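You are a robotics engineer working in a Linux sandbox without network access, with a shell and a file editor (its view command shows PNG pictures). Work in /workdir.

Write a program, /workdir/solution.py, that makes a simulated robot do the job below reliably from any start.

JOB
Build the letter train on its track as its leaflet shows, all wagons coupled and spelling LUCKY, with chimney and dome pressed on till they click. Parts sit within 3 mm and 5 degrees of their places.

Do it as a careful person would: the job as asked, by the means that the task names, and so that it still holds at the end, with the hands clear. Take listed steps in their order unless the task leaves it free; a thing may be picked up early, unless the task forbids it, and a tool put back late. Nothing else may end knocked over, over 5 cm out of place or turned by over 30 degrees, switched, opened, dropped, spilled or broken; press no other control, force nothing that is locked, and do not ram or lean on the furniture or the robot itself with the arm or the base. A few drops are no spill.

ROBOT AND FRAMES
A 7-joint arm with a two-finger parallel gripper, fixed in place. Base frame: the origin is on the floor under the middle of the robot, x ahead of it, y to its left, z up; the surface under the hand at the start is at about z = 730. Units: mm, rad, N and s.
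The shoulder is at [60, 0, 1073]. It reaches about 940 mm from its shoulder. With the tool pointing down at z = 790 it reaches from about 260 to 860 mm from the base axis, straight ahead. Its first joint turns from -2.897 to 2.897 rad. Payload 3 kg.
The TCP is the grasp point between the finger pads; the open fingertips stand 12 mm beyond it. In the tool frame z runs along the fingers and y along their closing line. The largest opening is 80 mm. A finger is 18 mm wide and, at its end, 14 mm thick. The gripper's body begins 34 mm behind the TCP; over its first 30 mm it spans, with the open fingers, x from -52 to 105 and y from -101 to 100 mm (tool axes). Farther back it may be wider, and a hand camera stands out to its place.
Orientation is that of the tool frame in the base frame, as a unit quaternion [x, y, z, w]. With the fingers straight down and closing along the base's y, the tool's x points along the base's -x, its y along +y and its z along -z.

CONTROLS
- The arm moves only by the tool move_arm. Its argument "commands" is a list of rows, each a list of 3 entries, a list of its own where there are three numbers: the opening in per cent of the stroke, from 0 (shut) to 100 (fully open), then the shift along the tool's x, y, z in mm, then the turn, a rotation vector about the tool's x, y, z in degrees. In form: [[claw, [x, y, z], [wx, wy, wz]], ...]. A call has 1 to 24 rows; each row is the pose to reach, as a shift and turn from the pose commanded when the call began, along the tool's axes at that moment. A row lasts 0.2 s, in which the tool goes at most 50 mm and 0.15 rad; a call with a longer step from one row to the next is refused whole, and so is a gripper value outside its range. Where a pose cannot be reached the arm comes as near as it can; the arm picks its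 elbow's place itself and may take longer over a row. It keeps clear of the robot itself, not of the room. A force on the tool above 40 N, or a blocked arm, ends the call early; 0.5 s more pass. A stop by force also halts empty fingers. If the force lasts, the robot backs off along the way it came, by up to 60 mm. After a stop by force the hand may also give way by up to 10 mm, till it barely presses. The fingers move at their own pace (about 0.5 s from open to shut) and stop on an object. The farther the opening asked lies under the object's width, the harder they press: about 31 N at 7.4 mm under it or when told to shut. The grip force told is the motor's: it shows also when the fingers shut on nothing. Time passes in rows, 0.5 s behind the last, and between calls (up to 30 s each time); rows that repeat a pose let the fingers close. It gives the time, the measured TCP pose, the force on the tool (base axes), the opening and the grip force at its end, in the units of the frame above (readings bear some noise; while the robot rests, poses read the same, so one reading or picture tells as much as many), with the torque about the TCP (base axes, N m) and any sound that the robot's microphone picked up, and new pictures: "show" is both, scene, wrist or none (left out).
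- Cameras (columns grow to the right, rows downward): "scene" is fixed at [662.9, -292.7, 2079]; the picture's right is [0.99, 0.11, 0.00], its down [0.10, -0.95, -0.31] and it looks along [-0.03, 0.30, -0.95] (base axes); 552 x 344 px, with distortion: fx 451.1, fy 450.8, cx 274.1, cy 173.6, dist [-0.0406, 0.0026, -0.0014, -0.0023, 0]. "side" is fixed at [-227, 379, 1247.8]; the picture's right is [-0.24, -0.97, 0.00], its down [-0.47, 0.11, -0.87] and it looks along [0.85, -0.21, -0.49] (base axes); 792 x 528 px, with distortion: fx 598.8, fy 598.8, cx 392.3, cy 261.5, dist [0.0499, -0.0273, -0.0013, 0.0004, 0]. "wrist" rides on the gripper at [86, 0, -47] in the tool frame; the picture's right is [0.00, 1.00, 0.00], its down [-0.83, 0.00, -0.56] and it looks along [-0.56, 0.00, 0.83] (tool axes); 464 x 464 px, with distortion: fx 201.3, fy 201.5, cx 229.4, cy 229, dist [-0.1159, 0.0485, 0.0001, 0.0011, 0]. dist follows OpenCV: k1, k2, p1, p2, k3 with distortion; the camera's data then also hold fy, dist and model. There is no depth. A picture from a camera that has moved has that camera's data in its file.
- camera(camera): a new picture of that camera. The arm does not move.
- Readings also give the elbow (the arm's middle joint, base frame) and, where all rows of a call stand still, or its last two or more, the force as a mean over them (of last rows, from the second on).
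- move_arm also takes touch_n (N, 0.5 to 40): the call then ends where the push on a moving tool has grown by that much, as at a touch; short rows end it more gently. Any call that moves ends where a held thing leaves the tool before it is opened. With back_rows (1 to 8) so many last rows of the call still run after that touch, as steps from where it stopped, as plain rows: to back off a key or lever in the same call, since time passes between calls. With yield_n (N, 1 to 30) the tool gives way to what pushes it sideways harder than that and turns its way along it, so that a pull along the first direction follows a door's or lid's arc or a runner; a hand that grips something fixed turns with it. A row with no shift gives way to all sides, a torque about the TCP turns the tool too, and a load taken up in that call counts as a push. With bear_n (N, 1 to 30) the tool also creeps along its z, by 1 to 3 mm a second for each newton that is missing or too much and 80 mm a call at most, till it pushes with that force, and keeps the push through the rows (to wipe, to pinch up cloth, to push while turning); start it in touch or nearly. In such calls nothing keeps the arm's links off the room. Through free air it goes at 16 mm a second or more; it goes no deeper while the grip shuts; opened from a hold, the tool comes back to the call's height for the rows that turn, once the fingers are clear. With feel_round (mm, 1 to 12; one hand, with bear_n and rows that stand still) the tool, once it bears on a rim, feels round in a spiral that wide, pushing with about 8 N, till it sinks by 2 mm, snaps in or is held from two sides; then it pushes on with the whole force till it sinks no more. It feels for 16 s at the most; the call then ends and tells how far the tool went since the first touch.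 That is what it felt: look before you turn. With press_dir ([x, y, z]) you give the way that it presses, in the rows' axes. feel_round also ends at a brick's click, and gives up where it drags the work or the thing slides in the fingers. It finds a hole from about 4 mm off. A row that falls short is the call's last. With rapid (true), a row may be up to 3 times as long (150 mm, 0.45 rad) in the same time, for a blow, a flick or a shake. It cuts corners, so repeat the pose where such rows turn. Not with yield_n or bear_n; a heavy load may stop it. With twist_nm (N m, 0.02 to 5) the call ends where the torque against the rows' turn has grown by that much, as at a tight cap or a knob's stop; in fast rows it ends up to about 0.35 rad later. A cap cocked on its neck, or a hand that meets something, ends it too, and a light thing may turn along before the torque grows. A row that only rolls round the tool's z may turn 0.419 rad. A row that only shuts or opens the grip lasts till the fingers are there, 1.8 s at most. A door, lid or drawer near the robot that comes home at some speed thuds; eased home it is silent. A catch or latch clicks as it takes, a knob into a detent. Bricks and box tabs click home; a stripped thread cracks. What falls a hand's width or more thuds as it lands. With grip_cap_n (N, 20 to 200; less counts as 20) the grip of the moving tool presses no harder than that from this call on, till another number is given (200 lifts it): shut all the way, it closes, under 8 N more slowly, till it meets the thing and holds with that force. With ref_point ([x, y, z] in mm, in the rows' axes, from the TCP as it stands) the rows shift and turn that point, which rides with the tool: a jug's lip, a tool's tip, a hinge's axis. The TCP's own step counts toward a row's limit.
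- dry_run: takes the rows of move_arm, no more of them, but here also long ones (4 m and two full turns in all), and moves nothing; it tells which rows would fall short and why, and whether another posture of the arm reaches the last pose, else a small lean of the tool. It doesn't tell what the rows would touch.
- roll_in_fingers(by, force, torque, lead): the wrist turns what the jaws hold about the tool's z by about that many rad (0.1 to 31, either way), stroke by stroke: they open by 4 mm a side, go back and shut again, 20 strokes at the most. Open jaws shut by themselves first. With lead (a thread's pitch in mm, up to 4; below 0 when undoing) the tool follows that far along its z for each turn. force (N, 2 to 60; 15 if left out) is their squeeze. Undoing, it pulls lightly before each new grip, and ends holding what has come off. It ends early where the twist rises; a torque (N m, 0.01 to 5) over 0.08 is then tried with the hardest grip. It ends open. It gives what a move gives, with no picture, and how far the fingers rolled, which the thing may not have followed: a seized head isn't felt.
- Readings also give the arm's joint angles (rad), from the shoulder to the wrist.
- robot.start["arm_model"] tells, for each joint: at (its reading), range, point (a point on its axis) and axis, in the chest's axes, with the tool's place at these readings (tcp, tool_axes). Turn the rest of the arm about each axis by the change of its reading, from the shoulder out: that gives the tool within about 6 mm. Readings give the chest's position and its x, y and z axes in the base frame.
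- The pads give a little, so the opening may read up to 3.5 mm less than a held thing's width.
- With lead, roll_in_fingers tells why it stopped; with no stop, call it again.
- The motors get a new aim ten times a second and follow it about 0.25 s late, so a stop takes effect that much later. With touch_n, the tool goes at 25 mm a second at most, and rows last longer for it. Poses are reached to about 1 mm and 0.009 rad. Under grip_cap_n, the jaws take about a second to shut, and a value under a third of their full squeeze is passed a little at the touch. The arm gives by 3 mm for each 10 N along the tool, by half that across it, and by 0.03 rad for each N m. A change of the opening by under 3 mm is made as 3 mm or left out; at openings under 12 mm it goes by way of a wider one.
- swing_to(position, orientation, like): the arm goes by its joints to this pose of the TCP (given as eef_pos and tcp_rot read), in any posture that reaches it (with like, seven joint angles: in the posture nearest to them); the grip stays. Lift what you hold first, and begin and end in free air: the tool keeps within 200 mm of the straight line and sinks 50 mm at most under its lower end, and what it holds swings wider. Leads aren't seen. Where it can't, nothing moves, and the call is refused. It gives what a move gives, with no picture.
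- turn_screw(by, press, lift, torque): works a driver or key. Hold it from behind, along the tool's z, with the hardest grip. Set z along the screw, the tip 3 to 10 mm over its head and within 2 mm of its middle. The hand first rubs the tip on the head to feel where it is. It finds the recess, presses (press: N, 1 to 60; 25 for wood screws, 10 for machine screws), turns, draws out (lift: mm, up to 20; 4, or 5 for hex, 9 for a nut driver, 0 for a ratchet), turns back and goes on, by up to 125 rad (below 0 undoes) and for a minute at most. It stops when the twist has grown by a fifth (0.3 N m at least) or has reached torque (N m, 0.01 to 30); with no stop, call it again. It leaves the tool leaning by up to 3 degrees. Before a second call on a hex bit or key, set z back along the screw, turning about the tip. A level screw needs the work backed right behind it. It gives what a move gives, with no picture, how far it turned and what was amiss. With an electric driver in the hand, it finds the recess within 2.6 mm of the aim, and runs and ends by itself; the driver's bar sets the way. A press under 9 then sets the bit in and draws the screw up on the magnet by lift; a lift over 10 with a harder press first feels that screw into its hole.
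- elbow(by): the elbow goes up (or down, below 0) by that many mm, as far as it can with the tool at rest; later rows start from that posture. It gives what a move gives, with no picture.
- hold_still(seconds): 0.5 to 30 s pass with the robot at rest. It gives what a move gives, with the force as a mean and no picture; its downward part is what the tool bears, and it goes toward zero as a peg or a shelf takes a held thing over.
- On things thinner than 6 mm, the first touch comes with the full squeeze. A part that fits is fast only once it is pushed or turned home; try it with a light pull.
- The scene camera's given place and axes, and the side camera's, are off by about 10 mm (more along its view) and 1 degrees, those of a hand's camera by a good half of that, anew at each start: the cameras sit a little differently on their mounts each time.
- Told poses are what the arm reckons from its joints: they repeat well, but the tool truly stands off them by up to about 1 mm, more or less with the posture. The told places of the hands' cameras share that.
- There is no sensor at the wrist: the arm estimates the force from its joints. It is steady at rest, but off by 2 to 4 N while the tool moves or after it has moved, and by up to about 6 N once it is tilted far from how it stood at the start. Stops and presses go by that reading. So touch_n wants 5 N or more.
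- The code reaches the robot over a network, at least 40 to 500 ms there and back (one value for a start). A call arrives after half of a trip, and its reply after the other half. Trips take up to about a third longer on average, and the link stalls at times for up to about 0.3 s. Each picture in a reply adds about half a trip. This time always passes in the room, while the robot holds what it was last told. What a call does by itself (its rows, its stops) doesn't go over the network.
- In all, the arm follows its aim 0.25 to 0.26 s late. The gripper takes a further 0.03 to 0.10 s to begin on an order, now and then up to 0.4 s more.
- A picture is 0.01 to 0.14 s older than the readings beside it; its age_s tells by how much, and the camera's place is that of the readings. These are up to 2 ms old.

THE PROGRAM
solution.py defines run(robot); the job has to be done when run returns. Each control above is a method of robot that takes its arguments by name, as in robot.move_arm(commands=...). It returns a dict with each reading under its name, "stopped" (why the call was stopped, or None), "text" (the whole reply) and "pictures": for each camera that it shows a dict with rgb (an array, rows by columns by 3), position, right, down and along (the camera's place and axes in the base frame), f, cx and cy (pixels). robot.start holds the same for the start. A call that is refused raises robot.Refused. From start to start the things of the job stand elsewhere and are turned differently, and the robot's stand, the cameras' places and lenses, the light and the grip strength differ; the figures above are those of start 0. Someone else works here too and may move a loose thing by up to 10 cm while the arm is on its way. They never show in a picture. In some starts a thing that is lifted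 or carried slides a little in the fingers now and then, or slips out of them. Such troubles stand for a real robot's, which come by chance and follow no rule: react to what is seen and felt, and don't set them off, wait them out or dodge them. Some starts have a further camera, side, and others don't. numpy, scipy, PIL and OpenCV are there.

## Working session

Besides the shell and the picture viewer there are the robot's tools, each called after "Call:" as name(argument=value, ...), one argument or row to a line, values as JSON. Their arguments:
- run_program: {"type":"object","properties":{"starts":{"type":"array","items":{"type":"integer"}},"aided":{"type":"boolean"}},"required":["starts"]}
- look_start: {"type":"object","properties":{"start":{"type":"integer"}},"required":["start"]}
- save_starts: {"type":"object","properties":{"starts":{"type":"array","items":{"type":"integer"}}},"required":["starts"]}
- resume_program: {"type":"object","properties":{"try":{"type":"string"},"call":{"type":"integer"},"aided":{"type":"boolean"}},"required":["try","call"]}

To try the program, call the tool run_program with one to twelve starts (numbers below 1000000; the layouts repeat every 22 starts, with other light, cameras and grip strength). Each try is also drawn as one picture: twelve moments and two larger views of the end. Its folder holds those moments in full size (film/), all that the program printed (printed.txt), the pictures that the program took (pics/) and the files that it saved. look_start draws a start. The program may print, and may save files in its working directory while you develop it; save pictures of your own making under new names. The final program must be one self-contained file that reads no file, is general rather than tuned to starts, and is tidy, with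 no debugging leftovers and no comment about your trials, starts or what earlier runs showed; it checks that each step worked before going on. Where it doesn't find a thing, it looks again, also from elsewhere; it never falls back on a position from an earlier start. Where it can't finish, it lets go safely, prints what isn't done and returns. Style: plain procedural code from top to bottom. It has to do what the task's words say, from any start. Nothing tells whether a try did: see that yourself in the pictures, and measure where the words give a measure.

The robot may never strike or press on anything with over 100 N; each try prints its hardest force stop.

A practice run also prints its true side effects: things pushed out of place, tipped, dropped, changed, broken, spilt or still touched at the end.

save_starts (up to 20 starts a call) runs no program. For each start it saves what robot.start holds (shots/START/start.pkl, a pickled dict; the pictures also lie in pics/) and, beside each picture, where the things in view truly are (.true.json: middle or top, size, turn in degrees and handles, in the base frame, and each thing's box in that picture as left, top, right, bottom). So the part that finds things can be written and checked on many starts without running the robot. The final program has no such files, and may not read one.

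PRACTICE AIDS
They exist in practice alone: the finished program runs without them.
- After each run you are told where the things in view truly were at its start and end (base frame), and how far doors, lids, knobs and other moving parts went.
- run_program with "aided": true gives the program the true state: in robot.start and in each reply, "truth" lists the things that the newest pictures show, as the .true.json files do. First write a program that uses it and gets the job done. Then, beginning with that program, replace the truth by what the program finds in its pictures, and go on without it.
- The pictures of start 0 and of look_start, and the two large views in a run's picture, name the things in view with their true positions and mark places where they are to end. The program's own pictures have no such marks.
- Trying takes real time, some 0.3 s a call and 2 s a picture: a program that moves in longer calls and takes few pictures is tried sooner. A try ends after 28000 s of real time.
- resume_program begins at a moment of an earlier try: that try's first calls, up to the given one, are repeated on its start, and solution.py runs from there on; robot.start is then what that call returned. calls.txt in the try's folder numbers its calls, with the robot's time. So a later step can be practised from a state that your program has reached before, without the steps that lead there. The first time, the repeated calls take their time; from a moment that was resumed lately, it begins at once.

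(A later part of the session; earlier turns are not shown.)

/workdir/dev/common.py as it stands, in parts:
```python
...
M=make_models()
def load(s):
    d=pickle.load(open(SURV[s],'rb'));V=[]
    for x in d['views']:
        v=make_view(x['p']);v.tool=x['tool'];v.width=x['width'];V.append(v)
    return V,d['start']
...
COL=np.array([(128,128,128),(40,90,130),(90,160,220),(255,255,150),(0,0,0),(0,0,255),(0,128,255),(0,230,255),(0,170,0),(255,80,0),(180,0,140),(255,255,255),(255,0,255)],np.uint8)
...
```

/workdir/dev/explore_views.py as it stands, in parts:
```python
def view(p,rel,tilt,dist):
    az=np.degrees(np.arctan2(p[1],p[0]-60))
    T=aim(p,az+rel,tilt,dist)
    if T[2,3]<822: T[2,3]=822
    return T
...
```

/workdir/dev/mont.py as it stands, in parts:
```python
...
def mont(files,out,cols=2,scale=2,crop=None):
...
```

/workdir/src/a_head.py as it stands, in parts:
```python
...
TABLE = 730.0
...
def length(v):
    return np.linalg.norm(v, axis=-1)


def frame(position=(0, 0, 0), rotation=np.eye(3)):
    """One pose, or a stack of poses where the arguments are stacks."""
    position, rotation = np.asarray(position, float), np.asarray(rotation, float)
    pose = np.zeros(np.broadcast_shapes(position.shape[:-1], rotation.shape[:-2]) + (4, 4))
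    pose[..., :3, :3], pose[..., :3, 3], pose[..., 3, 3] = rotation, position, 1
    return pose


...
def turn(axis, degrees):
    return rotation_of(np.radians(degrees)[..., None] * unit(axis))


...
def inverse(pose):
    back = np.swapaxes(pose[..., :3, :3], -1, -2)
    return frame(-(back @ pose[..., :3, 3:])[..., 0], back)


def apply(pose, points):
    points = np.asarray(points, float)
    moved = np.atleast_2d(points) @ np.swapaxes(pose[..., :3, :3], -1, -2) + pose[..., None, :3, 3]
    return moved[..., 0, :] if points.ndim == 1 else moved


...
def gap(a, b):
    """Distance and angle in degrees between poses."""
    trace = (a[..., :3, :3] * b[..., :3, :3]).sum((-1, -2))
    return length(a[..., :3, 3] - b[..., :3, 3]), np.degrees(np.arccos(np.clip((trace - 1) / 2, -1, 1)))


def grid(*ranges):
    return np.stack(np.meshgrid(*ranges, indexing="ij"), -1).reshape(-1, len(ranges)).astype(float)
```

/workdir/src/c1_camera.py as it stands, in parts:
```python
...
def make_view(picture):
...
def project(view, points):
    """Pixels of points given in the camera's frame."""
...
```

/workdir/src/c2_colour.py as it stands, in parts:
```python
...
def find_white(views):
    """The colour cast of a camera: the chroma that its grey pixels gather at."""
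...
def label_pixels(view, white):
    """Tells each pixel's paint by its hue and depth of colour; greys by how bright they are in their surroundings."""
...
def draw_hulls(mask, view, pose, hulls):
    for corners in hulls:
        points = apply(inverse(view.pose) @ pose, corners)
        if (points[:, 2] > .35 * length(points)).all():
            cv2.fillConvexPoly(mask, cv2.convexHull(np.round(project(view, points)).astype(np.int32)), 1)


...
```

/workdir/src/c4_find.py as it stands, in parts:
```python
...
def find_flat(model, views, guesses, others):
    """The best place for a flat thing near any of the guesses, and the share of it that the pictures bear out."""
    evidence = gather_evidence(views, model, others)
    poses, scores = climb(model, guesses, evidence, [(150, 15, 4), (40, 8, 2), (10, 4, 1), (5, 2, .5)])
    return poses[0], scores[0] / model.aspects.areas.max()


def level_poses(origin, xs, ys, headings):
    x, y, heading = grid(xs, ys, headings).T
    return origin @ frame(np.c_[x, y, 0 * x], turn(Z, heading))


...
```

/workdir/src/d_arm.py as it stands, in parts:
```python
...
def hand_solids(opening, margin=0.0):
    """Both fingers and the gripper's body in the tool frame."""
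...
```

```bash
cd /workdir && cat src/c1_camera.py src/c2_colour.py src/c3_edges.py src/c4_find.py
```

```text
# ---------------------------------------------------------------- pictures

def make_view(picture):
    axes = np.c_[picture["right"], picture["down"], picture["along"]]
    told = frame(picture["position"], Rotation.from_matrix(axes).as_matrix())
    image = cv2.GaussianBlur(picture["rgb"].astype(np.float32), (0, 0), .6)
    return Bag(told=told, pose=told, image=image, size=np.array(image.shape[1::-1]),
               focal=np.array([picture["f"], picture["fy"]]), centre=np.array([picture["cx"], picture["cy"]]),
               distortion=np.array(picture["dist"], float))


def project(view, points):
    """Pixels of points given in the camera's frame."""
    depth = np.maximum(points[..., 2], 1e-3)
    x, y = np.clip(points[..., 0] / depth, -2, 2), np.clip(points[..., 1] / depth, -2, 2)
    k1, k2, p1, p2 = view.distortion[:4].tolist()
    square = x * x + y * y
    factor = 1 + square * (k1 + k2 * square) + 2 * (p1 * y + p2 * x)
    return np.stack([x * factor + p2 * square, y * factor + p1 * square], -1) * view.focal + view.centre


def rays_of(view, pixels):
    """Lines of sight through pixels, in the camera's frame."""
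    rays = np.ones(pixels.shape[:-1] + (3,))
    rays[..., :2] = (pixels - view.centre) / view.focal
    for _ in range(5):
        rays[..., :2] += (pixels - project(view, rays)) / view.focal
    return unit(rays)


def look_up(image, pixels, outside=0):
    """The image's values at pixels, interpolated."""
    flat = pixels.reshape(-1, 2).astype(np.float32)
    flat = np.resize(flat, (len(flat) // 1024 + 1, 1024, 2))
    values = cv2.remap(image, flat, None, cv2.INTER_LINEAR, borderMode=cv2.BORDER_CONSTANT, borderValue=outside)
    return values.reshape((-1,) + image.shape[2:])[:pixels.size // 2].reshape(pixels.shape[:-1] + image.shape[2:])


def chroma_of(image):
    logs = np.log(image + 4)
    return logs[..., [0, 2]] - logs[..., 1:2]


def find_white(views):
    """The colour cast of a camera: the chroma that its grey pixels gather at."""
    chroma = np.vstack([chroma_of(view.image[::4, ::4]).reshape(-1, 2) for view in views])
    white = np.zeros(2)
    for radius in (.2, .14, .1, .08, .07):
        near = chroma[length(chroma - white) < radius]
        white = near.mean(0) if len(near) else white
    return white


def label_pixels(view, white):
    """Tells each pixel's paint by its hue and depth of colour; greys by how bright they are in their surroundings."""
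    chroma = chroma_of(view.image) - white
    hue, depth = np.degrees(np.arctan2(chroma[..., 1], chroma[..., 0])), length(chroma)
    labels = np.select(
        [depth < .13, (hue > -86) & (hue < -32) & (depth < .41), (hue > -71) & (hue < -32) & (depth < .76), depth < .27,
         hue < -175, hue < -108, hue < -69, hue < -32, hue < 25, hue < 95],
        [GREY, BOARD, WOOD, GREY, BLUE, GREEN, YELLOW, ORANGE, RED, PURPLE], BLUE).astype(np.uint8)
    light = np.log(view.image[..., 1] + 4) - np.select([labels == BOARD, labels == WOOD], [.23, .34], 0)
    usable = ((labels <= WOOD) & ~view.hidden)[::4, ::4]
    coarse = light[::4, ::4].astype(np.float32)
    usual = np.median(coarse[usable]) if usable.any() else 4.7
    around = np.full_like(coarse, usual)
    for _ in range(2):
        weight = (usable & (np.abs(coarse - around) < .35)).astype(np.float32)
        around = (cv2.GaussianBlur(coarse * weight, (0, 0), 8) + .02 * usual) / (cv2.GaussianBlur(weight, (0, 0), 8) + .02)
    light -= cv2.resize(around, light.shape[::-1])
    labels[(labels == GREY) & (light < -.36) | (light < -1.1) & (depth < .45)] = BLACK
    labels[(depth < .25) & (light > .3)] = PALE
    labels[view.hidden] = UNKNOWN
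    view.labels = labels


def agreement(paint):
    """What a pixel of each label says for or against that paint being there."""
    says = np.full(12, -.4 if paint > PALE else 0, np.float32)
    says[[GREY, BOARD, WOOD, PALE]] = -1
    says[BLACK], says[UNKNOWN], says[paint] = -.3, 0, 1
    for one, other, value in ((ORANGE, WOOD, -.3), (WOOD, ORANGE, .5), (WOOD, BOARD, -.5), (PALE, GREY, -.3),
                              (BLACK, GREY, -.6), (GREY, BLACK, 0), (GREY, PALE, 0), (GREY, BOARD, -.6)):
        if paint == one:
            says[other] = value
    return says


def draw_hulls(mask, view, pose, hulls):
    for corners in hulls:
        points = apply(inverse(view.pose) @ pose, corners)
        if (points[:, 2] > .35 * length(points)).all():
            cv2.fillConvexPoly(mask, cv2.convexHull(np.round(project(view, points)).astype(np.int32)), 1)


def gather_evidence(views, model, others):
    """Per view, maps of the evidence for each of the model's paints, leaving out what the others explain."""
    paints = np.unique(model.aspects.paints)
    evidence = []
    for view in views:
        taken = np.zeros(view.labels.shape, np.uint8)
        for other in others:
            draw_hulls(taken, view, other.pose, other.model.hulls)
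        labels = np.where(cv2.dilate(taken, np.ones((4, 4))), UNKNOWN, view.labels)
        maps = np.vstack([cv2.GaussianBlur(agreement(paint)[labels], (0, 0), 1) for paint in paints])
        offsets = np.zeros(len(PAINTS))
        offsets[paints] = np.arange(len(paints)) * view.size[1]
        evidence.append(Bag(view=view, maps=maps, offsets=offsets))
    return evidence


def read_evidence(item, points, paints):
    pixels = project(item.view, points)
    inside = (points[..., 2] > 20) & (pixels > 0).all(-1) & (pixels < item.view.size - 1).all(-1)
    pixels[..., 1] += item.offsets[paints]
    return look_up(item.maps, pixels) * inside


def rate(model, poses, evidence):
    """For each pose: the area of its silhouettes that shows the right paint, less that which doesn't."""
    total = np.zeros(len(poses))
    for item in evidence:
        seen = (inverse(item.view.pose) @ poses).astype(np.float32)
        toward = -(apply(seen, model.middle)[:, None] @ seen[:, :3, :3])[:, 0]
        aspect = (toward @ DIRECTIONS.T).argmax(1)
        points = model.aspects.points[aspect] @ np.swapaxes(seen[:, :3, :3], 1, 2) + seen[:, None, :3, 3]
        total += read_evidence(item, points, model.aspects.paints[aspect]).mean(1) * model.aspects.areas[aspect]
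    return total / len(evidence)


def climb(model, poses, evidence, stages):
    """Improves the best of the poses by random steps; a stage is (poses kept, step in mm, step in degrees)."""
    random = np.random.default_rng(0)
    free = (1, 1, 0, 0, 0, 1) if model.flat else 1
    scores = np.concatenate([rate(model, poses[first:first + 2000], evidence) for first in range(0, len(poses), 2000)])
    for keep, shift, degrees in stages:
        best = np.argsort(-scores)[:keep]
        poses, scores = poses[best], scores[best]
        for _ in range(3):
            steps = random.normal(size=(4, len(poses), 6)) * np.repeat((shift, np.radians(degrees)), 3) * free
            steps[0, :, 3:], steps[1, :, :3] = 0, 0
            tried = poses @ frame(model.middle) @ twist(steps) @ frame(-model.middle)
            rated = rate(model, tried.reshape(-1, 4, 4), evidence).reshape(4, -1)
            pick = rated.argmax(0), np.arange(len(poses))
            better = rated[pick] > scores
            poses[better], scores[better] = tried[pick][better], rated[pick][better]
    order = np.argsort(-scores)
    return poses[order], scores[order]


def stiffness(shift, degrees):
    """How firmly a pose is known, from its likely error along and about the thing's own axes."""
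    return np.diag(1 / np.r_[np.broadcast_to(shift, 3), np.radians(np.broadcast_to(degrees, 3))] ** 2)


def adjoint(pose):
    rotation, position = pose[:3, :3], pose[:3, 3]
    return np.block([[rotation, np.cross(position, rotation.T).T], [np.zeros((3, 3)), rotation]])


def visible_edges(view, model, pose, others):
    """Indices of the model's edge points that the view shows, and which of them are on an outline."""
    edges, eye = model.edges, apply(inverse(pose), view.pose[:3, 3])
    toward = unit(eye - edges.points)
    left, right = (toward * edges.left).sum(1), (toward * edges.right).sum(1)
    outline = left * right < 0
    points = apply(inverse(view.pose) @ pose, edges.points)
    pixels = project(view, points)
    index = np.flatnonzero(np.where(edges.sharp, np.maximum(left, right) > .05, outline) & (points[:, 2] > 20)
                           & (pixels > 4).all(1) & (pixels < view.size - 5).all(1))
    index = index[~view.hidden[tuple(pixels[index].astype(int).T[::-1])]]
    for body, body_pose, slack in [(model, pose, .6)] + [(other.model, other.pose, 1.5) for other in others]:
        relative = inverse(body_pose) @ pose
        origin, targets = apply(relative, eye), apply(relative, edges.points[index])
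        rays = unit(targets - origin)
        near = np.flatnonzero(length(np.cross(rays, body.middle - origin)) < body.radius)
        if len(near):
            index = np.delete(index, near[cast(body, origin, rays[near])[0] < length(targets[near] - origin) - slack])
    return index, outline[index]


def match_edges(view, model, pose, index, reach):
    """Seeks the picture's edge across each edge point: its offset in pixels, and how the pose would move it."""
    seen = inverse(view.pose) @ pose
    local = model.edges.points[index]
    pixels = project(view, apply(seen, local))
    rates = np.stack([(project(view, apply(seen, local + .02 * axis)) - pixels) / .02 for axis in np.eye(3)], 2)
    along = (rates @ model.edges.tangents[index, :, None])[..., 0]
    span, along = length(along) * model.edges.share[index], unit(along)
    across = along[:, ::-1] * (-1, 1)
    offsets = np.arange(-reach - 1, reach + 1.01, .5)
    samples = pixels[:, None] + offsets[:, None] * across[:, None]
    profile = sum(look_up(view.image, samples + aside * along[:, None]) for aside in (-.8, 0, .8)) / 3
    slope = length(profile[:, 3:] - profile[:, :-3]) / 1.5
    offsets, middle = offsets[2:-3] + .25, slope[:, 1:-1]
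    peaks = (middle >= slope[:, :-2]) & (middle > slope[:, 2:])
    best = (peaks * middle / (middle + 15) * np.exp(-.5 * (offsets / (.6 * reach)) ** 2)).argmax(1)
    rows = np.arange(len(best))
    before, peak, after = slope[rows, best], slope[rows, best + 1], slope[rows, best + 2]
    offset = offsets[best] + .25 * (before - after) / np.minimum(before - 2 * peak + after, -1e-6)
    push = (across[:, None] @ rates)[:, 0]
    return Bag(offset=np.where(peaks[rows, best], offset, reach), rates=np.c_[push, np.cross(local, push)], span=span,
               clear=peaks[rows, best] * peak ** 2 / (peak ** 2 + 7 ** 2))


def edge_equations(view, model, pose, index, reach):
    """Normal equations for a small twist of the pose, allowing for the view's own small error."""
    match = match_edges(view, model, pose, index, reach)
    weight = 3 * match.clear * np.minimum(match.span / 2.5, 1) / (1 + (match.offset / (.4 * reach)) ** 2) ** 2
    matrix, vector = match.rates.T @ (match.rates * weight[:, None]), match.rates.T @ (weight * match.offset)
    lever = adjoint(inverse(pose) @ view.pose)
    soften = np.linalg.inv(np.eye(6) + matrix @ lever @ np.linalg.inv(stiffness(.12, .03)) @ lever.T)
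    return soften @ matrix, soften @ vector, lever


def refine(model, pose, views, others=(), firm=None, reaches=(5, 4, 3, 2, 2)):
    """The pose that lays the model's edges on the pictures', held to the given pose by firm."""
    firm = stiffness(8, 20) if firm is None else firm
    start, visible = pose, []
    for count, reach in enumerate(reaches):
        if count % 2 == 0:
            visible = [(view, visible_edges(view, model, pose, others)[0]) for view in views]
        matrix, vector = firm.copy(), -firm @ untwist(inverse(start) @ pose)
        for view, index in visible:
            if len(index) > 4:
                more_matrix, more_vector, _ = edge_equations(view, model, pose, index, reach)
                matrix, vector = matrix + more_matrix, vector + more_vector
        pose = pose @ twist(np.linalg.solve(matrix, vector))
    return pose


def edge_support(model, pose, views, others=()):
    """The length of edges found where the pose puts them, less a share of those missing; and the share found."""
    found, expected = 0, 1e-6
    for view in views:
        index, outline = visible_edges(view, model, pose, others)
        if len(index) > 4:
            match = match_edges(view, model, pose, index, 2)
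            found += (match.span * match.clear * np.exp(-(match.offset / .8) ** 2)).sum()
            expected += (match.span * np.where(outline, 1, .6)).sum()
    return found - .35 * expected, found / expected


# ---------------------------------------------------------------- finding things

PADS = np.array([(3, -44.6, 3.3), (3, 44.6, 3.3)])
LEVEL = stiffness((30, 30, .6), (.06, .06, 10))
ROTATIONS = Rotation.random(1500, random_state=1).as_matrix()
FLIPS = frame(rotation=[np.eye(3), *(turn(axis, angle) for axis in (X, Y, Z) for angle in (90, 180, 270)),
                        *(turn(axis, 180) for axis in (X + Y, X - Y))])


def placed(cell, *besides):
    """The things whose poses are known, other than the given ones."""
    return [thing for thing in cell.things if thing.pose is not None and not any(thing is one for one in besides)]


def prepare(cell, view):
    """Brings a picture of the hand camera in line with what is known of its mount and colour cast."""
    view.pose = view.told @ cell.mount
    tool = view.told @ inverse(cell.lens)
    solids = hand_solids(view.width, 1)[:6]
    solids += [box(-19, 20, y, y + 26, -60, -33) for y in range(-104, 104, 26)]
    hidden = np.zeros(view.image.shape[:2], np.uint8)
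    draw_hulls(hidden, view, tool, [solid.corners for solid in solids])
    hidden[max(np.flatnonzero(hidden[:, view.size[0] // 2]).tolist() or [-1]):] = 1
    view.hidden = cv2.dilate(hidden, np.ones((5, 5))) > 0
    label_pixels(view, cell.white)
    return view


def mount_from_pads(cell, views):
    """A first correction of the hand camera's mount, from where the dark pads of the open fingers show."""
    light = np.array([view.image.max(2) / np.percentile(view.image[380:].max(2), 80) for view in views])
    dark = cv2.morphologyEx((np.percentile(light, 85, axis=0) < .5).astype(np.uint8), cv2.MORPH_OPEN, np.ones((5, 5)))
    dark[:265], dark[390:] = 0, 0
    count, _, stats, centres = cv2.connectedComponentsWithStats(dark)
    if count < 3:
        return np.eye(4)
    centres = centres[1 + np.argsort(-stats[1:, cv2.CC_STAT_AREA])[:2]]
    centres, shift = centres[np.argsort(centres[:, 0])], np.zeros(3)
    pads = apply(inverse(cell.lens), PADS)
    for _ in range(4):
        now = project(views[0], pads - shift).ravel()
        rates = np.stack([project(views[0], pads - shift - axis).ravel() - now for axis in np.eye(3)], 1)
        shift = shift + np.linalg.lstsq(rates, centres.ravel() - now, rcond=None)[0]
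    return frame(shift) if length(shift) < 35 else np.eye(4)


def refine_mount(cell, views, reaches):
    """Fits the hand camera's mount and the poses of all things together."""
    things, first = placed(cell), cell.mount
    for count, reach in enumerate(reaches):
        if count % 2 == 0:
            visible = [(number, view, visible_edges(view, thing.model, thing.pose, placed(cell, thing))[0])
                       for number, thing in enumerate(things) for view in facing(views, thing.model, thing.pose, 8)]
        matrix, vector = np.zeros((6 + 6 * len(things),) * 2), np.zeros(6 + 6 * len(things))
        matrix[:6, :6] = stiffness(2, .6)
        vector[:6] = -matrix[:6, :6] @ untwist(inverse(first) @ cell.mount)
        for number, thing in enumerate(things):
            own = slice(6 + 6 * number, 12 + 6 * number)
            matrix[own, own] = LEVEL if thing.model.flat else stiffness(3, 6)
            if thing.model.flat:
                vector[own] = -LEVEL @ untwist(inverse(levelled(thing.pose)) @ thing.pose)
        for number, view, index in visible:
            if len(index) > 4:
                more_matrix, more_vector, lever = edge_equations(view, things[number].model, things[number].pose, index, reach)
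                link, own = np.c_[-lever, np.eye(6)], np.r_[0:6, 6 + 6 * number:12 + 6 * number]
                matrix[np.ix_(own, own)] += link.T @ more_matrix @ link
                vector[own] += link.T @ more_vector
        steps = twist(np.linalg.solve(matrix, vector).reshape(-1, 6))
        cell.mount = cell.mount @ steps[0]
        for thing, step in zip(things, steps[1:]):
            thing.pose = thing.pose @ step
        for view in views:
            view.pose = view.told @ cell.mount


def levelled(pose):
    return frame((*pose[:2, 3], TABLE), turn(Z, np.degrees(np.arctan2(pose[1, 0], pose[0, 0]))))


def facing(views, model, pose, count):
    """The views that show the most of a thing."""
    shown = []
    for view in views:
        points = apply(inverse(view.pose) @ pose, model.probes.points[::7])
        pixels = np.clip(project(view, points), 0, view.size - 1).astype(int)
        free = (pixels > 0).all(1) & (pixels < view.size - 1).all(1) & ~view.hidden[pixels[:, 1], pixels[:, 0]]
        shown.append((free * (points[:, 2] > 20) / length(points)).mean())
    return [views[index] for index in np.argsort(shown)[::-1][:count] if shown[index] > .25 * max(shown) > 0]


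def find_flat(model, views, guesses, others):
    """The best place for a flat thing near any of the guesses, and the share of it that the pictures bear out."""
    evidence = gather_evidence(views, model, others)
    poses, scores = climb(model, guesses, evidence, [(150, 15, 4), (40, 8, 2), (10, 4, 1), (5, 2, .5)])
    return poses[0], scores[0] / model.aspects.areas.max()


def level_poses(origin, xs, ys, headings):
    x, y, heading = grid(xs, ys, headings).T
    return origin @ frame(np.c_[x, y, 0 * x], turn(Z, heading))


def colour_peaks(model, evidence, bench, count):
    """Places over the bench at which the views agree on the model's main paint."""
    ranges = np.arange(-680, 620, 7), np.arange(-400, 200, 7), np.arange(7, 100, 12)
    points = apply(bench, grid(*ranges))
    votes, watchers = 0, 1
    for item in evidence:
        seen = apply(inverse(item.view.pose), points).astype(np.float32)
        says = read_evidence(item, seen, model.paint) * np.minimum(300 / length(seen), 1) ** 2
        votes, watchers = votes + says, watchers + np.abs(says)
    votes = np.maximum(votes / watchers - .2, 0).reshape([len(values) for values in ranges])
    votes = ndimage.gaussian_filter(votes, .3 * model.radius / np.array([7, 7, 12]), mode="constant")
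    peaks = np.flatnonzero((votes == ndimage.maximum_filter(votes, (5, 5, 9))) & (votes > max(.2 * votes.max(), .002)))
    return points[peaks[np.argsort(-votes.ravel()[peaks])[:count]]]


def distinct(model, poses, count):
    """The first of the poses that differ from one another."""
    kept = []
    for pose in poses:
        distances, angles = gap(pose @ model.twins, np.array(kept).reshape(-1, 1, 4, 4))
        if len(kept) < count and not ((distances < 7) & (angles < 20)).any():
            kept.append(pose)
    return kept


def judge(model, pose, views, others, evidence):
    """How well a pose explains the pictures: a merit to compare poses by, and the shares of paint and edges found."""
    area = rate(model, pose[None], evidence)[0]
    gain, edges = edge_support(model, pose, views, others)
    scale = sum(view.focal[0] / length(apply(pose, model.middle) - view.pose[:3, 3]) for view in views)
    return Bag(pose=pose, merit=area / 8 + gain / scale, paint=area / model.aspects.areas.mean(), edges=edges)


def search_near(model, place, views, others, evidence):
    """The best pose of a part near a place, however it is turned."""
    views = facing(views, model, frame(place - model.middle), 6)
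    evidence = [item for item in evidence if any(item.view is view for view in views)]
    if not views:
        return None
    rotations = np.vstack([ROTATIONS[:300 if model.round else None], turn(Z, np.arange(0, 360, 10))])
    poses = frame(place, rotations) @ frame(-model.middle)
    poses = climb(model, poses, evidence[:4], [(200, 4, 8), (60, 3, 8), (30, 2, 5)])[0]
    flipped = poses[0] @ frame(model.middle) @ FLIPS @ frame(-model.middle)
    poses = np.vstack([distinct(model, poses, 8), flipped])
    poses, scores = climb(model, poses, evidence, [(20, 3, 6), (20, 2, 4), (12, 1, 3), (12, .7, 2)])
    poses = distinct(model, poses[scores >= scores[0] - .2 * abs(scores[0])], 5)
    return max((judge(model, refine(model, pose, views, others), views, others, evidence) for pose in poses),
               key=lambda fit: fit.merit)


def search(cell, thing, views, tries=3):
    """The best fit of a part anywhere on the bench, among the pixels that no other thing explains."""
    others = placed(cell, thing)
    evidence = gather_evidence(views, thing.model, others)
    fits = [search_near(thing.model, place, views, others, evidence)
            for place in colour_peaks(thing.model, evidence, cell.bench, tries)]
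    return max(filter(None, fits), key=lambda fit: fit.merit, default=None)
```

```bash
cd /workdir && cat src/d_arm.py src/e_look.py dev/common.py dev/p1.py /tmp/x.py
```

```text
# ---------------------------------------------------------------- the arm and the room it has

MAP_CORNER, MAP_CELL, MAP_SIZE = np.array([-1200., -1200.]), 2.0, 1250


def make_arm(start):
    model = start["arm_model"]
    chest = frame(start["chest position"], np.array(start["chest axes"]).T)
    points = apply(chest, model["point"])
    tool = chest @ frame(model["tcp"], Rotation.from_matrix(np.array(model["tool_axes"]).T).as_matrix())
    return Bag(at=np.array(model["at"]), limits=np.array(model["range"]).T, points=points, tool=tool,
               axes=unit(np.array(model["axis"]) @ chest[:3, :3].T), shoulder=points[0])


def forward(arm, joints):
    """The tool's poses for rows of joint angles, and how each joint would move it."""
    link, points, axes = frame(np.zeros((len(joints), 3))), [], []
    for point, axis, change in zip(arm.points, arm.axes, (joints - arm.at).T):
        points.append(apply(link, point))
        axes.append(link[:, :3, :3] @ axis)
        swing = rotation_of(change[:, None] * axis)
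        link = link @ frame(point - swing @ point, swing)
    tools, points, axes = link @ arm.tool, np.stack(points, 1), np.stack(axes, 1)
    return tools, np.concatenate([np.cross(axes, tools[:, None, :3, 3] - points) / 300, axes], 2)


def to_polar(arm, poses, spin_near):
    """Tool poses as seen from the shoulder: bearing, radius, height, two leans, and the spin of the wrist."""
    x, y = (poses[..., :2, 3] - arm.shoulder[:2]).T
    bearing = np.arctan2(y, x)
    local = rotation_of(-bearing[..., None] * Z) @ poses[..., :3, :3]
    spin = np.arctan2(local[..., 1, 0] + local[..., 0, 1], local[..., 1, 1] - local[..., 0, 0])
    spin = (spin - spin_near + np.pi) % (2 * np.pi) + spin_near - np.pi
    lean = vector_of(local @ turn(Y, 180) @ rotation_of(spin[..., None] * Z))
    return np.stack([bearing, np.hypot(x, y), poses[..., 2, 3], lean[..., 0], lean[..., 1], spin], -1)


def from_polar(arm, polar):
    heading = rotation_of(polar[:, :1] * Z)
    return frame(heading[:, :, 0] * polar[:, 1:2] + polar[:, 2:3] * Z + arm.shoulder * (1, 1, 0),
                 heading @ rotation_of(polar[:, 3:] * (1, 1, 0)) @ rotation_of(-polar[:, 5:] * Z) @ turn(Y, 180))


def solve_joints(arm, goals, seed=None):
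    """Elbow-up joint angles for a stack of tool poses, and a strain that is inf where there are none."""
    low, high = arm.limits
    if seed is None:
        joints = np.tile([0, .4, 0, 1.7, 0, 1.04, 0], (len(goals), 1))
        joints[:, [0, 6]] = to_polar(arm, shifted(goals, -207 * goals[:, :3, 2]), (low[6] + high[6]) / 2)[:, [0, 5]]
    else:
        joints = np.tile(seed, (len(goals), 1)) if np.ndim(seed) == 1 else np.array(seed)
    damping = np.diag([1e-4, 1e-4, .1, 1e-4, .02, 1e-4, 1e-4])
    for _ in range(16):
        tools, rates = forward(arm, joints)
        miss = np.c_[(goals[:, :3, 3] - tools[:, :3, 3]) / 300,
                     vector_of(goals[:, :3, :3] @ np.swapaxes(tools[:, :3, :3], 1, 2))]
        step = np.linalg.solve(rates @ np.swapaxes(rates, 1, 2) + damping, rates @ miss[..., None])[..., 0]
        joints = joints + step / np.maximum(np.abs(step).max(1, keepdims=True) / .5, 1)
        joints[:, 3] = np.maximum(joints[:, 3], .62)
    spare = np.minimum(joints - low, high - joints).min(1)
    strain = 4 * np.maximum(1 - joints[:, 3], 0) + 3 * np.maximum(.35 - spare, 0) + np.abs(joints[:, 2])
    return joints, np.where((length(miss) < .003) & (spare > .08), strain, np.inf)


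def hand_solids(opening, margin=0.0):
    """Both fingers and the gripper's body in the tool frame."""
    solids = []
    for side in (-1, 1):
        def section(inner, outer, half, z):
            return rect(-half - margin, half + margin, side * (opening / 2 + inner - margin),
                        side * (opening / 2 + outer + margin), z)
        solids += [loft([section(0, 14, 9, 12), section(0, 14, 9, -6)]),
                   loft([section(5, 15, 9, -6), section(12, 27, 10.5, -24)]),
                   loft([section(5, 27, 10.5, -24), section(5, 27, 10.5, -34)])]
    return solids + [box(-19 - margin, 19 + margin, -103 - margin, 103 + margin, -130, -34 + margin)]


def make_hand():
    """Points on one finger, and on all that rides above the fingers."""
    finger = sample_skin(join("pale", hand_solids(0)[3:6]), 3).points
    body = join("pale", hand_solids(0, 3)[6:] + [
        box(-56, -20, -20, 20, -88, -40), box(20, 70, -12, 12, -105, -60), box(68, 110, -22, 22, -90, -34),
        lathe((0, 0, 0), Z, [(-290, 55), (-100, 50)])])
    near, far = sample_skin(body, 7).points, sample_skin(body, 18).points
    return Bag(finger=finger, body=np.vstack([near[near[:, 2] > -62], far[far[:, 2] <= -62]]))


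def hand_points(cell, opening):
    finger = cell.hand.finger + Y * opening / 2
    return np.vstack([finger, finger * (1, -1, 1), cell.hand.body])


def map_cells(points):
    cells = np.clip(((points[..., :2] - MAP_CORNER) / MAP_CELL).astype(int), 0, MAP_SIZE - 1)
    return cells[..., 0], cells[..., 1]


def map_heights(cell, margin, without=()):
    """The height of whatever stands within margin of each place."""
    heights = np.full((MAP_SIZE, MAP_SIZE), cell.table, np.float32)
    for thing in cell.things:
        if thing.pose is not None and thing is not cell.held and not any(thing is other for other in without):
            points = apply(thing.pose, thing.model.skin.points)
            np.maximum.at(heights, map_cells(points), points[:, 2].astype(np.float32))
    cv2.circle(heights, [int(index) for index in map_cells(cell.arm.shoulder)[::-1]], int(150 / MAP_CELL), 1300, -1)
    size = 2 * round(margin / MAP_CELL) + 1
    return cv2.dilate(heights, cv2.getStructuringElement(cv2.MORPH_ELLIPSE, (size, size)))


def headroom(heights, poses, points):
    """How far the lowest of the points stays above the map, for each of a stack of poses."""
    rooms = [np.zeros(0)]
    for first in range(0, len(poses), 200):
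        moved = apply(poses[first:first + 200], points)
        rooms.append((moved[..., 2] - heights[map_cells(moved)]).min(1))
    return np.concatenate(rooms)


def note(cell, reply):
    cell.reply, cell.joints, cell.width = reply, np.array(reply["joint angles"]), reply["width"]
    cell.tool = frame(reply["eef_pos"], Rotation.from_quat(reply["tcp_rot"]).as_matrix())


def follow(cell, poses, **options):
    """Moves the tool through the poses, one to a row. False if the move was cut short."""
    origin = cell.tool
    for first in range(0, len(poses), 24):
        stretch = np.array(poses[first:first + 24])
        rows = [[cell.opening * 1.25, step[:3].tolist(), np.degrees(step[3:]).tolist()]
                for step in untwist(inverse(origin) @ stretch)]
        note(cell, cell.robot.move_arm(commands=rows, **options))
        origin = stretch[-1]
        if cell.reply["stopped"] or gap(origin, cell.tool)[0] > 12:
            return False
    return True


def line(start, end, stride):
    """Poses at even steps on the straight way from start to end."""
    distance, angle = gap(start, end)
    count = int(max(distance / stride, angle / min(stride, 7))) + 1
    shares = np.arange(1, count + 1)[:, None] / count
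    swing = vector_of(start[:3, :3].T @ end[:3, :3])
    return frame(start[:3, 3] + shares * (end[:3, 3] - start[:3, 3]), start[:3, :3] @ rotation_of(shares * swing))


def glide(cell, goal, stride=20, **options):
    return follow(cell, line(cell.tool, goal, stride), **options)


def set_opening(cell, opening):
    if opening != cell.opening:
        cell.opening = opening
        follow(cell, [cell.tool])


def thin_out(poses):
    """As few of the closely spaced poses as the length of a row allows."""
    kept = [poses[0]]
    for pose, following in zip(poses[1:], poses[2:]):
        distance, angle = gap(kept[-1], following)
        if distance > 42 or angle > 7.5:
            kept.append(pose)
    return kept[1:] + [poses[-1]]


def travel(cell, goal, joints):
    """Takes the tool to goal: straight up, across as low as there is room, and straight down."""
    heights, points = map_heights(cell, 8), hand_points(cell, cell.width)
    if cell.held:
        points = np.vstack([points, apply(cell.in_hand, cell.held.model.probes.points)])
    start, end = (to_polar(cell.arm, pose, q[6] + q[4] * np.cos(q[5])) for pose, q in ((cell.tool, cell.joints), (goal, joints)))
    shares = np.linspace(0, 1, 8 + int(np.abs((end - start) * (40, .08, .08, 25, 25, 25)).max()))[:, None]
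    polar = start + shares * (end - start)
    ways = [from_polar(cell.arm, polar - bow * np.sin(np.pi * shares) * np.eye(6)[1]) for bow in (0, 50, 110)]
    needs = [way[:, 2, 3] + 9 - headroom(heights, way, points) for way in ways]
    best = np.argmin([need.max() + 20 * bow for bow, need in enumerate(needs)])
    across, short = ways[best], needs[best] > polar[:, 2]
    if short.any():
        across[:, 2, 3] = np.maximum(across[:, 2, 3], needs[best][short].max())
    poses = thin_out(across) + [across[-1]]
    if short.any():
        poses = [*line(cell.tool, across[0], 30), across[0], *poses, *line(across[-1], goal, 30), goal]
    if not follow(cell, poses):
        return False
    if max(gap(cell.tool, goal)) > 1.5:
        glide(cell, goal)
    return max(gap(cell.tool, goal)) < 3


# ---------------------------------------------------------------- looking

def take_view(cell):
    view = make_view(cell.robot.camera(camera="wrist")["pictures"]["wrist"])
    view.tool, view.width = cell.tool, cell.width
    return view


def inspect(cell, target, distance, count, earlier=()):
    """Pictures of a point from about that distance, from sides that differ as much as the arm allows."""
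    bearing, rise, offset, scale = grid(np.arange(0, 360, 15), (35, 50, 65, 80), (6, 22, 38), (1, 1.4)).T
    lean = 90 - rise - offset
    rotations = turn(Z, bearing) @ turn(Y, 180 - lean)
    sights = rotations @ np.stack([-np.sin(np.radians(offset)), 0 * offset, np.cos(np.radians(offset))], 1)[..., None]
    sights = sights[..., 0]
    eyes = target - sights * distance * scale[:, None]
    poses = frame(eyes - rotations @ cell.lens[:3, 3], rotations)
    joints, strain = solve_joints(cell.arm, poses)
    heights = map_heights(cell, 10)
    way = target + np.linspace(.3, .7, 20)[:, None, None] * (eyes - target)
    hidden = (way[..., 2] < heights[map_cells(way)] - 12).any(0)
    cost = strain + np.abs(lean) / 50 + np.abs(rise - 52) / 50 + 2 * (scale - 1) + 2 * hidden
    cost[headroom(heights, poses, hand_points(cell, cell.width)) < 14] = np.inf
    used, views = [unit(target - view.told[:3, 3]) for view in earlier], []
    while len(views) < count and np.isfinite(cost).any():
        alike = np.max([np.maximum(sights @ sight, .45) for sight in used], 0) if used else 0
        best = np.argmin(cost + 6 * alike + .25 * length(joints - cell.joints))
        cost[best] = np.inf
        if travel(cell, poses[best], joints[best]):
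            views.append(take_view(cell))
            used.append(sights[best])
    return views


import sys,pickle,glob,time,os,json
SRC='/workdir/src/'
for _f in sorted(glob.glob(SRC+'[a-z]*.py')): exec(compile(open(_f).read(),_f,'exec'),globals())
sys.path.insert(0,'/workdir/dev');from mont import mont
np.set_printoptions(suppress=True,linewidth=200,precision=2)
NAMES={'display track':'track','engine chassis':'chassis','engine boiler':'boiler','engine cab':'cab','cab roof':'roof','train wagon':'wagon','red letter':'L','orange letter':'U','yellow letter':'C','green letter':'K','purple letter':'Y','engine chimney':'chimney'}
SURV={int(f.split('start')[1].split('/')[0]):f for f in sorted(glob.glob('/workdir/runs/00[78]_*/survey.pkl'))}
SURV=dict(sorted(SURV.items()))
M=make_models()
def load(s):
    d=pickle.load(open(SURV[s],'rb'));V=[]
    for x in d['views']:
        v=make_view(x['p']);v.tool=x['tool'];v.width=x['width'];V.append(v)
    return V,d['start']
def true_pose(t):
    m=M[NAMES[t['name']]];R=turn(Z,t['yaw']);return frame(np.array(t['centre'])-R@m.middle,R)
COL=np.array([(128,128,128),(40,90,130),(90,160,220),(255,255,150),(0,0,0),(0,0,255),(0,128,255),(0,230,255),(0,170,0),(255,80,0),(180,0,140),(255,255,255),(255,0,255)],np.uint8)
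def canvas(lo,hi,n=900):
    im=np.full((n,n,3),255,np.uint8);lo=np.array(lo,float);hi=np.array(hi,float)
    f=lambda p:(((np.asarray(p)-lo)/(hi-lo)*(1,-1)+(0,1))*n).astype(int)
    for g in np.arange(-3,3,.5):
        x,y=f((g,g));cv2.line(im,(int(x),0),(int(x),n),(220,220,220));cv2.line(im,(0,int(y)),(n,int(y)),(220,220,220));cv2.putText(im,str(g),(int(x),n-5),0,.4,(0,0,0));cv2.putText(im,str(g),(0,int(y)),0,.4,(0,0,0))
    def put(P,c):
        for p in f(P): cv2.circle(im,(int(p[0]),int(p[1])),1,[int(a) for a in c],-1)
    return im,put
from common import *
out=[]
for s in map(int,sys.argv[1:]):
    V,st=load(s);cell=Bag(things=[]);note(cell,st);cell.lens=inverse(cell.tool)@make_view(st['pictures']['wrist']).told
    cell.white=find_white(V);cell.mount=mount_from_pads(cell,V);print(s,cell.white,cell.mount[:3,3])
    for v in V: prepare(cell,v)
    for k in (4,7,10):
        out+=[V[k].image[::-1,::-1,::-1].astype(np.uint8),COL[V[k].labels][::-1,::-1]]
mont(out,'/tmp/a.png',6,.68)
import pickle,time
def make_view(p):
    return Bag(p=p,told=frame(p['position'],np.c_[p['right'],p['down'],p['along']]))
_travel=travel
def travel(cell,goal,joints):
    t=time.time();t0=cell.reply['t'];ok=_travel(cell,goal,joints)
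    print(ok,goal[:3,3].round(),np.round(gap(cell.tool,goal),2),'q',joints.round(2),'dq',(cell.joints-joints).round(2),round(cell.reply['t']-t0,1),round(time.time()-t,1),'' if ok else cell.reply['text'],file=LOG)
    if abs(cell.joints[2]-joints[2])>.4:
        t0=cell.reply['t']
        if round(goal[0,3])%2: note(cell,cell.robot.swing_to(position=goal[:3,3].tolist(),orientation=Rotation.from_matrix(goal[:3,:3]).as_quat().tolist(),like=joints.tolist()));k='swing'
        else: note(cell,cell.robot.elbow(by=100));k='elbow'
        print('   ',k,np.round(gap(cell.tool,goal),2),(cell.joints-joints).round(2),round(cell.reply['t']-t0,1),cell.reply['text'][:100].replace('\n',' | '),file=LOG)
    return ok
def run(robot):
    global LOG
    LOG=open('log.txt','w');t0=time.time()
    M=make_models();st=robot.start
    cell=Bag(robot=robot,arm=make_arm(st),hand=make_hand(),held=None,table=TABLE,opening=80,things=[]);note(cell,st)
    cell.lens=inverse(cell.tool)@make_view(st['pictures']['wrist']).told
    t=[q for q in st['truth'] if q['name']=='display track'][0]
    T=frame(t['centre'][:2]+[TABLE],turn(Z,t['yaw']))
    if apply(inverse(T),cell.arm.shoulder)[1]>0: T=T@frame(rotation=turn(Z,180))
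    cell.things=[Bag(model=M['track'],pose=T)]+[Bag(model=M['leaflet'],pose=T@frame((x,60,0))) for x in (-200,200)]
    cell.things+=[Bag(model=M['letter board'],pose=T@frame((x,y,60))) for x in (-400,-20,360) for y in (-250,-60)]
    V=[]
    for x in (-440,-235,-30,175,380):
        V+=inspect(cell,apply(T,(x,-150,25)),260,3)
    pickle.dump(dict(views=[dict(p=v.p,tool=v.tool,width=v.width) for v in V],start=st),open('survey.pkl','wb'))
    print(len(V),round(time.time()-t0),cell.reply['t'])
```

```bash
cd /workdir && python - <<'E'
import re
p='src/c4_find.py';s=open(p).read()
old=s[s.index("    solids = hand_solids(view.width, 1)[:6]"):s.index("    view.hidden = cv2.dilate")]
new='''    hidden = np.zeros(view.image.shape[:2], np.uint8)
    draw_hulls(hidden, view, tool, [solid.corners for solid in hand_solids(view.width, 1)[:6]])
    palm = project(view, apply(inverse(view.pose) @ tool, grid([20], np.arange(-90, 91, 10), [-33])))
    cv2.fillPoly(hidden, [np.vstack([palm, view.size * (2, 2), view.size * (-1, 2)]).astype(np.int32)], 1)
'''
s=s.replace(old,new);open(p,'w').write(s)
E
cd dev && python p1.py 0 6 13 18
```

```text
0 [-0.03 -0.04] [-2.84 -1.17  2.36]
6 [ 0.1  -0.08] [-4.09 -2.76 -0.27]
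13 [-0.06  0.01] [3.06 4.51 0.5 ]
18 [-0.03 -0.04] [-2.76  3.    5.68]
```

View /tmp/a.png

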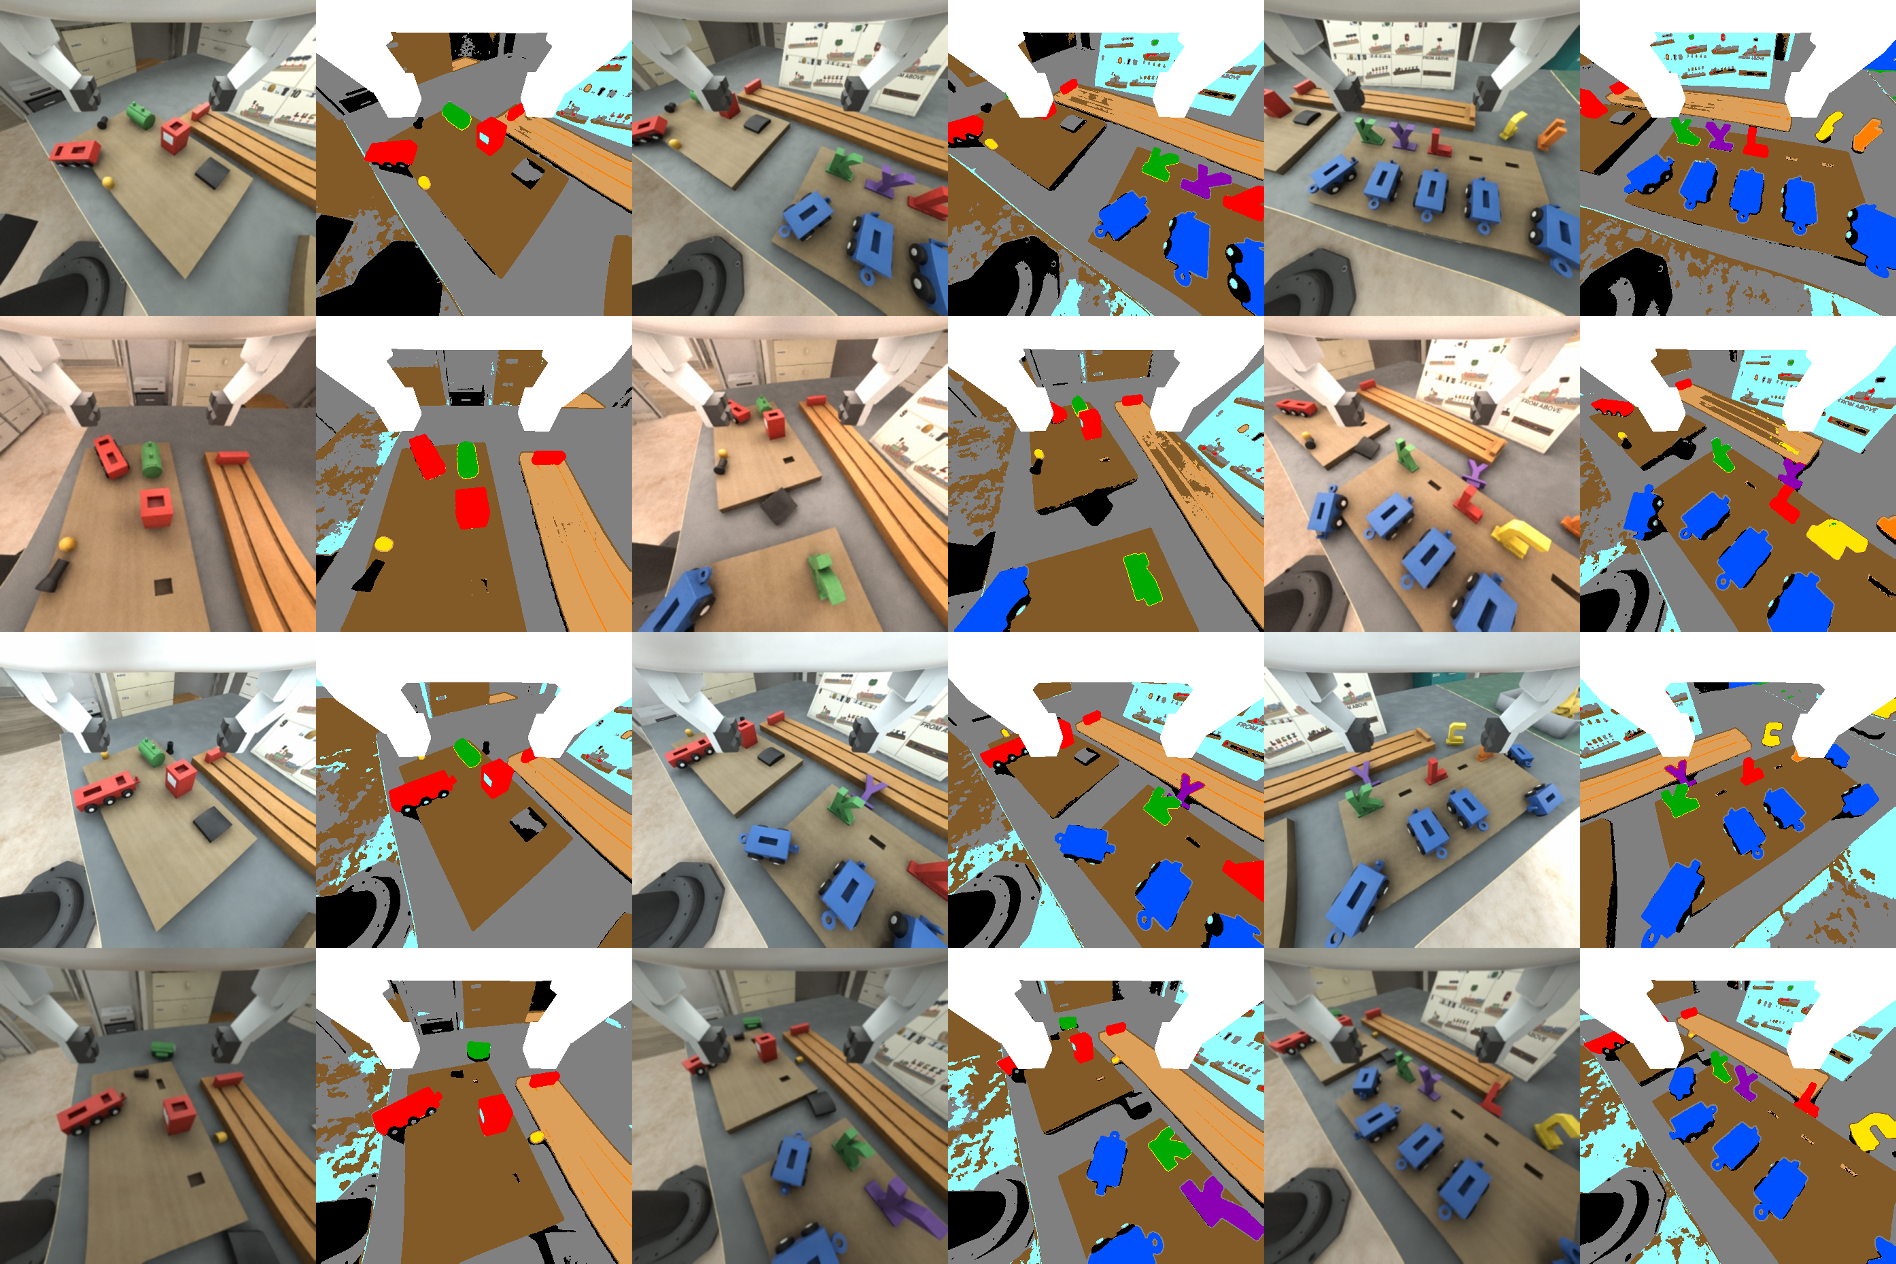

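```bash
cd /workdir && ls shots shots/3 && cat > dev/p2.py <<'E'
from common import *
out=[]
for s in map(int,sys.argv[1:]):
    st=pickle.load(open(f'/workdir/shots/{s}/start.pkl','rb'))
    tr=json.load(open(glob.glob(f'/workdir/shots/{s}/**/*scene*.true.json',recursive=True)[0]))
    tr=tr if isinstance(tr,list) else tr.get('things',tr)
    t=[q for q in tr if q['name']=='display track'][0]
    t0=time.time()
    V=[make_view(p) for k,p in st['pictures'].items()]
    for v in V:
        v.hidden=np.zeros(v.image.shape[:2],bool);label_pixels(v,find_white([v]))
    span=np.arange(-900,901,40)
    g=level_poses(frame(Z*TABLE),span,span,np.arange(0,360,12))
    r=length(g[:,:2,3]);g=g[(r>300)&(r<900)]
    pose,sc=find_flat(M['track'],V,g,[])
    T=frame(t['centre'][:2]+[TABLE],turn(Z,t['yaw']))
    print(s,len(V),np.round(gap(pose,T),1),round(sc,2),round(time.time()-t0,1))
    out+=[V[0].image[...,::-1].astype(np.uint8),COL[V[0].labels]]
mont(out[:24],'/tmp/a.png',4,.8)
E
cd dev && python p2.py $(seq 0 21)
```

```text
shots:
0
1
10
11
12
13
14
15
16
17
18
19
2
20
21
3
4
5
6
7
8
9

shots/3:
pics
start.pkl
0 3 [ 15.6 179.2] 0.46 1.2
1 3 [5.4 0.8] 0.31 1.1
2 3 [ 14.7 178.3] 0.29 1.1
3 3 [ 12.  179.5] 0.37 1.1
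4 3 [ 39.6 179.3] 0.35 1.2
5 3 [ 30.4 179.2] 0.24 1.1
6 3 [10.4  0.8] 0.42 1.1
7 3 [ 12.7 179.6] 0.41 1.1
8 3 [11.9  0.1] 0.42 1.1
9 3 [  6.4 179.7] 0.2 1.1
10 3 [ 12.9 179.5] 0.4 1.1
11 3 [  9.9 179.4] 0.31 1.1
12 3 [ 11.2 178.9] 0.4 1.1
13 3 [  5.5 178.9] 0.4 1.1
14 3 [12.4  0.7] 0.28 1.1
15 3 [ 13.6 179.2] 0.42 1.1
16 3 [ 15.7 178.9] 0.47 1.1
17 3 [15.6  0.5] 0.35 1.1
18 3 [9.6 0.7] 0.54 1.1
19 3 [ 12.8 179. ] 0.35 1.1
20 3 [ 17.9 179.2] 0.44 1.1
21 3 [28.9  2.8] 0.33 1.2
```

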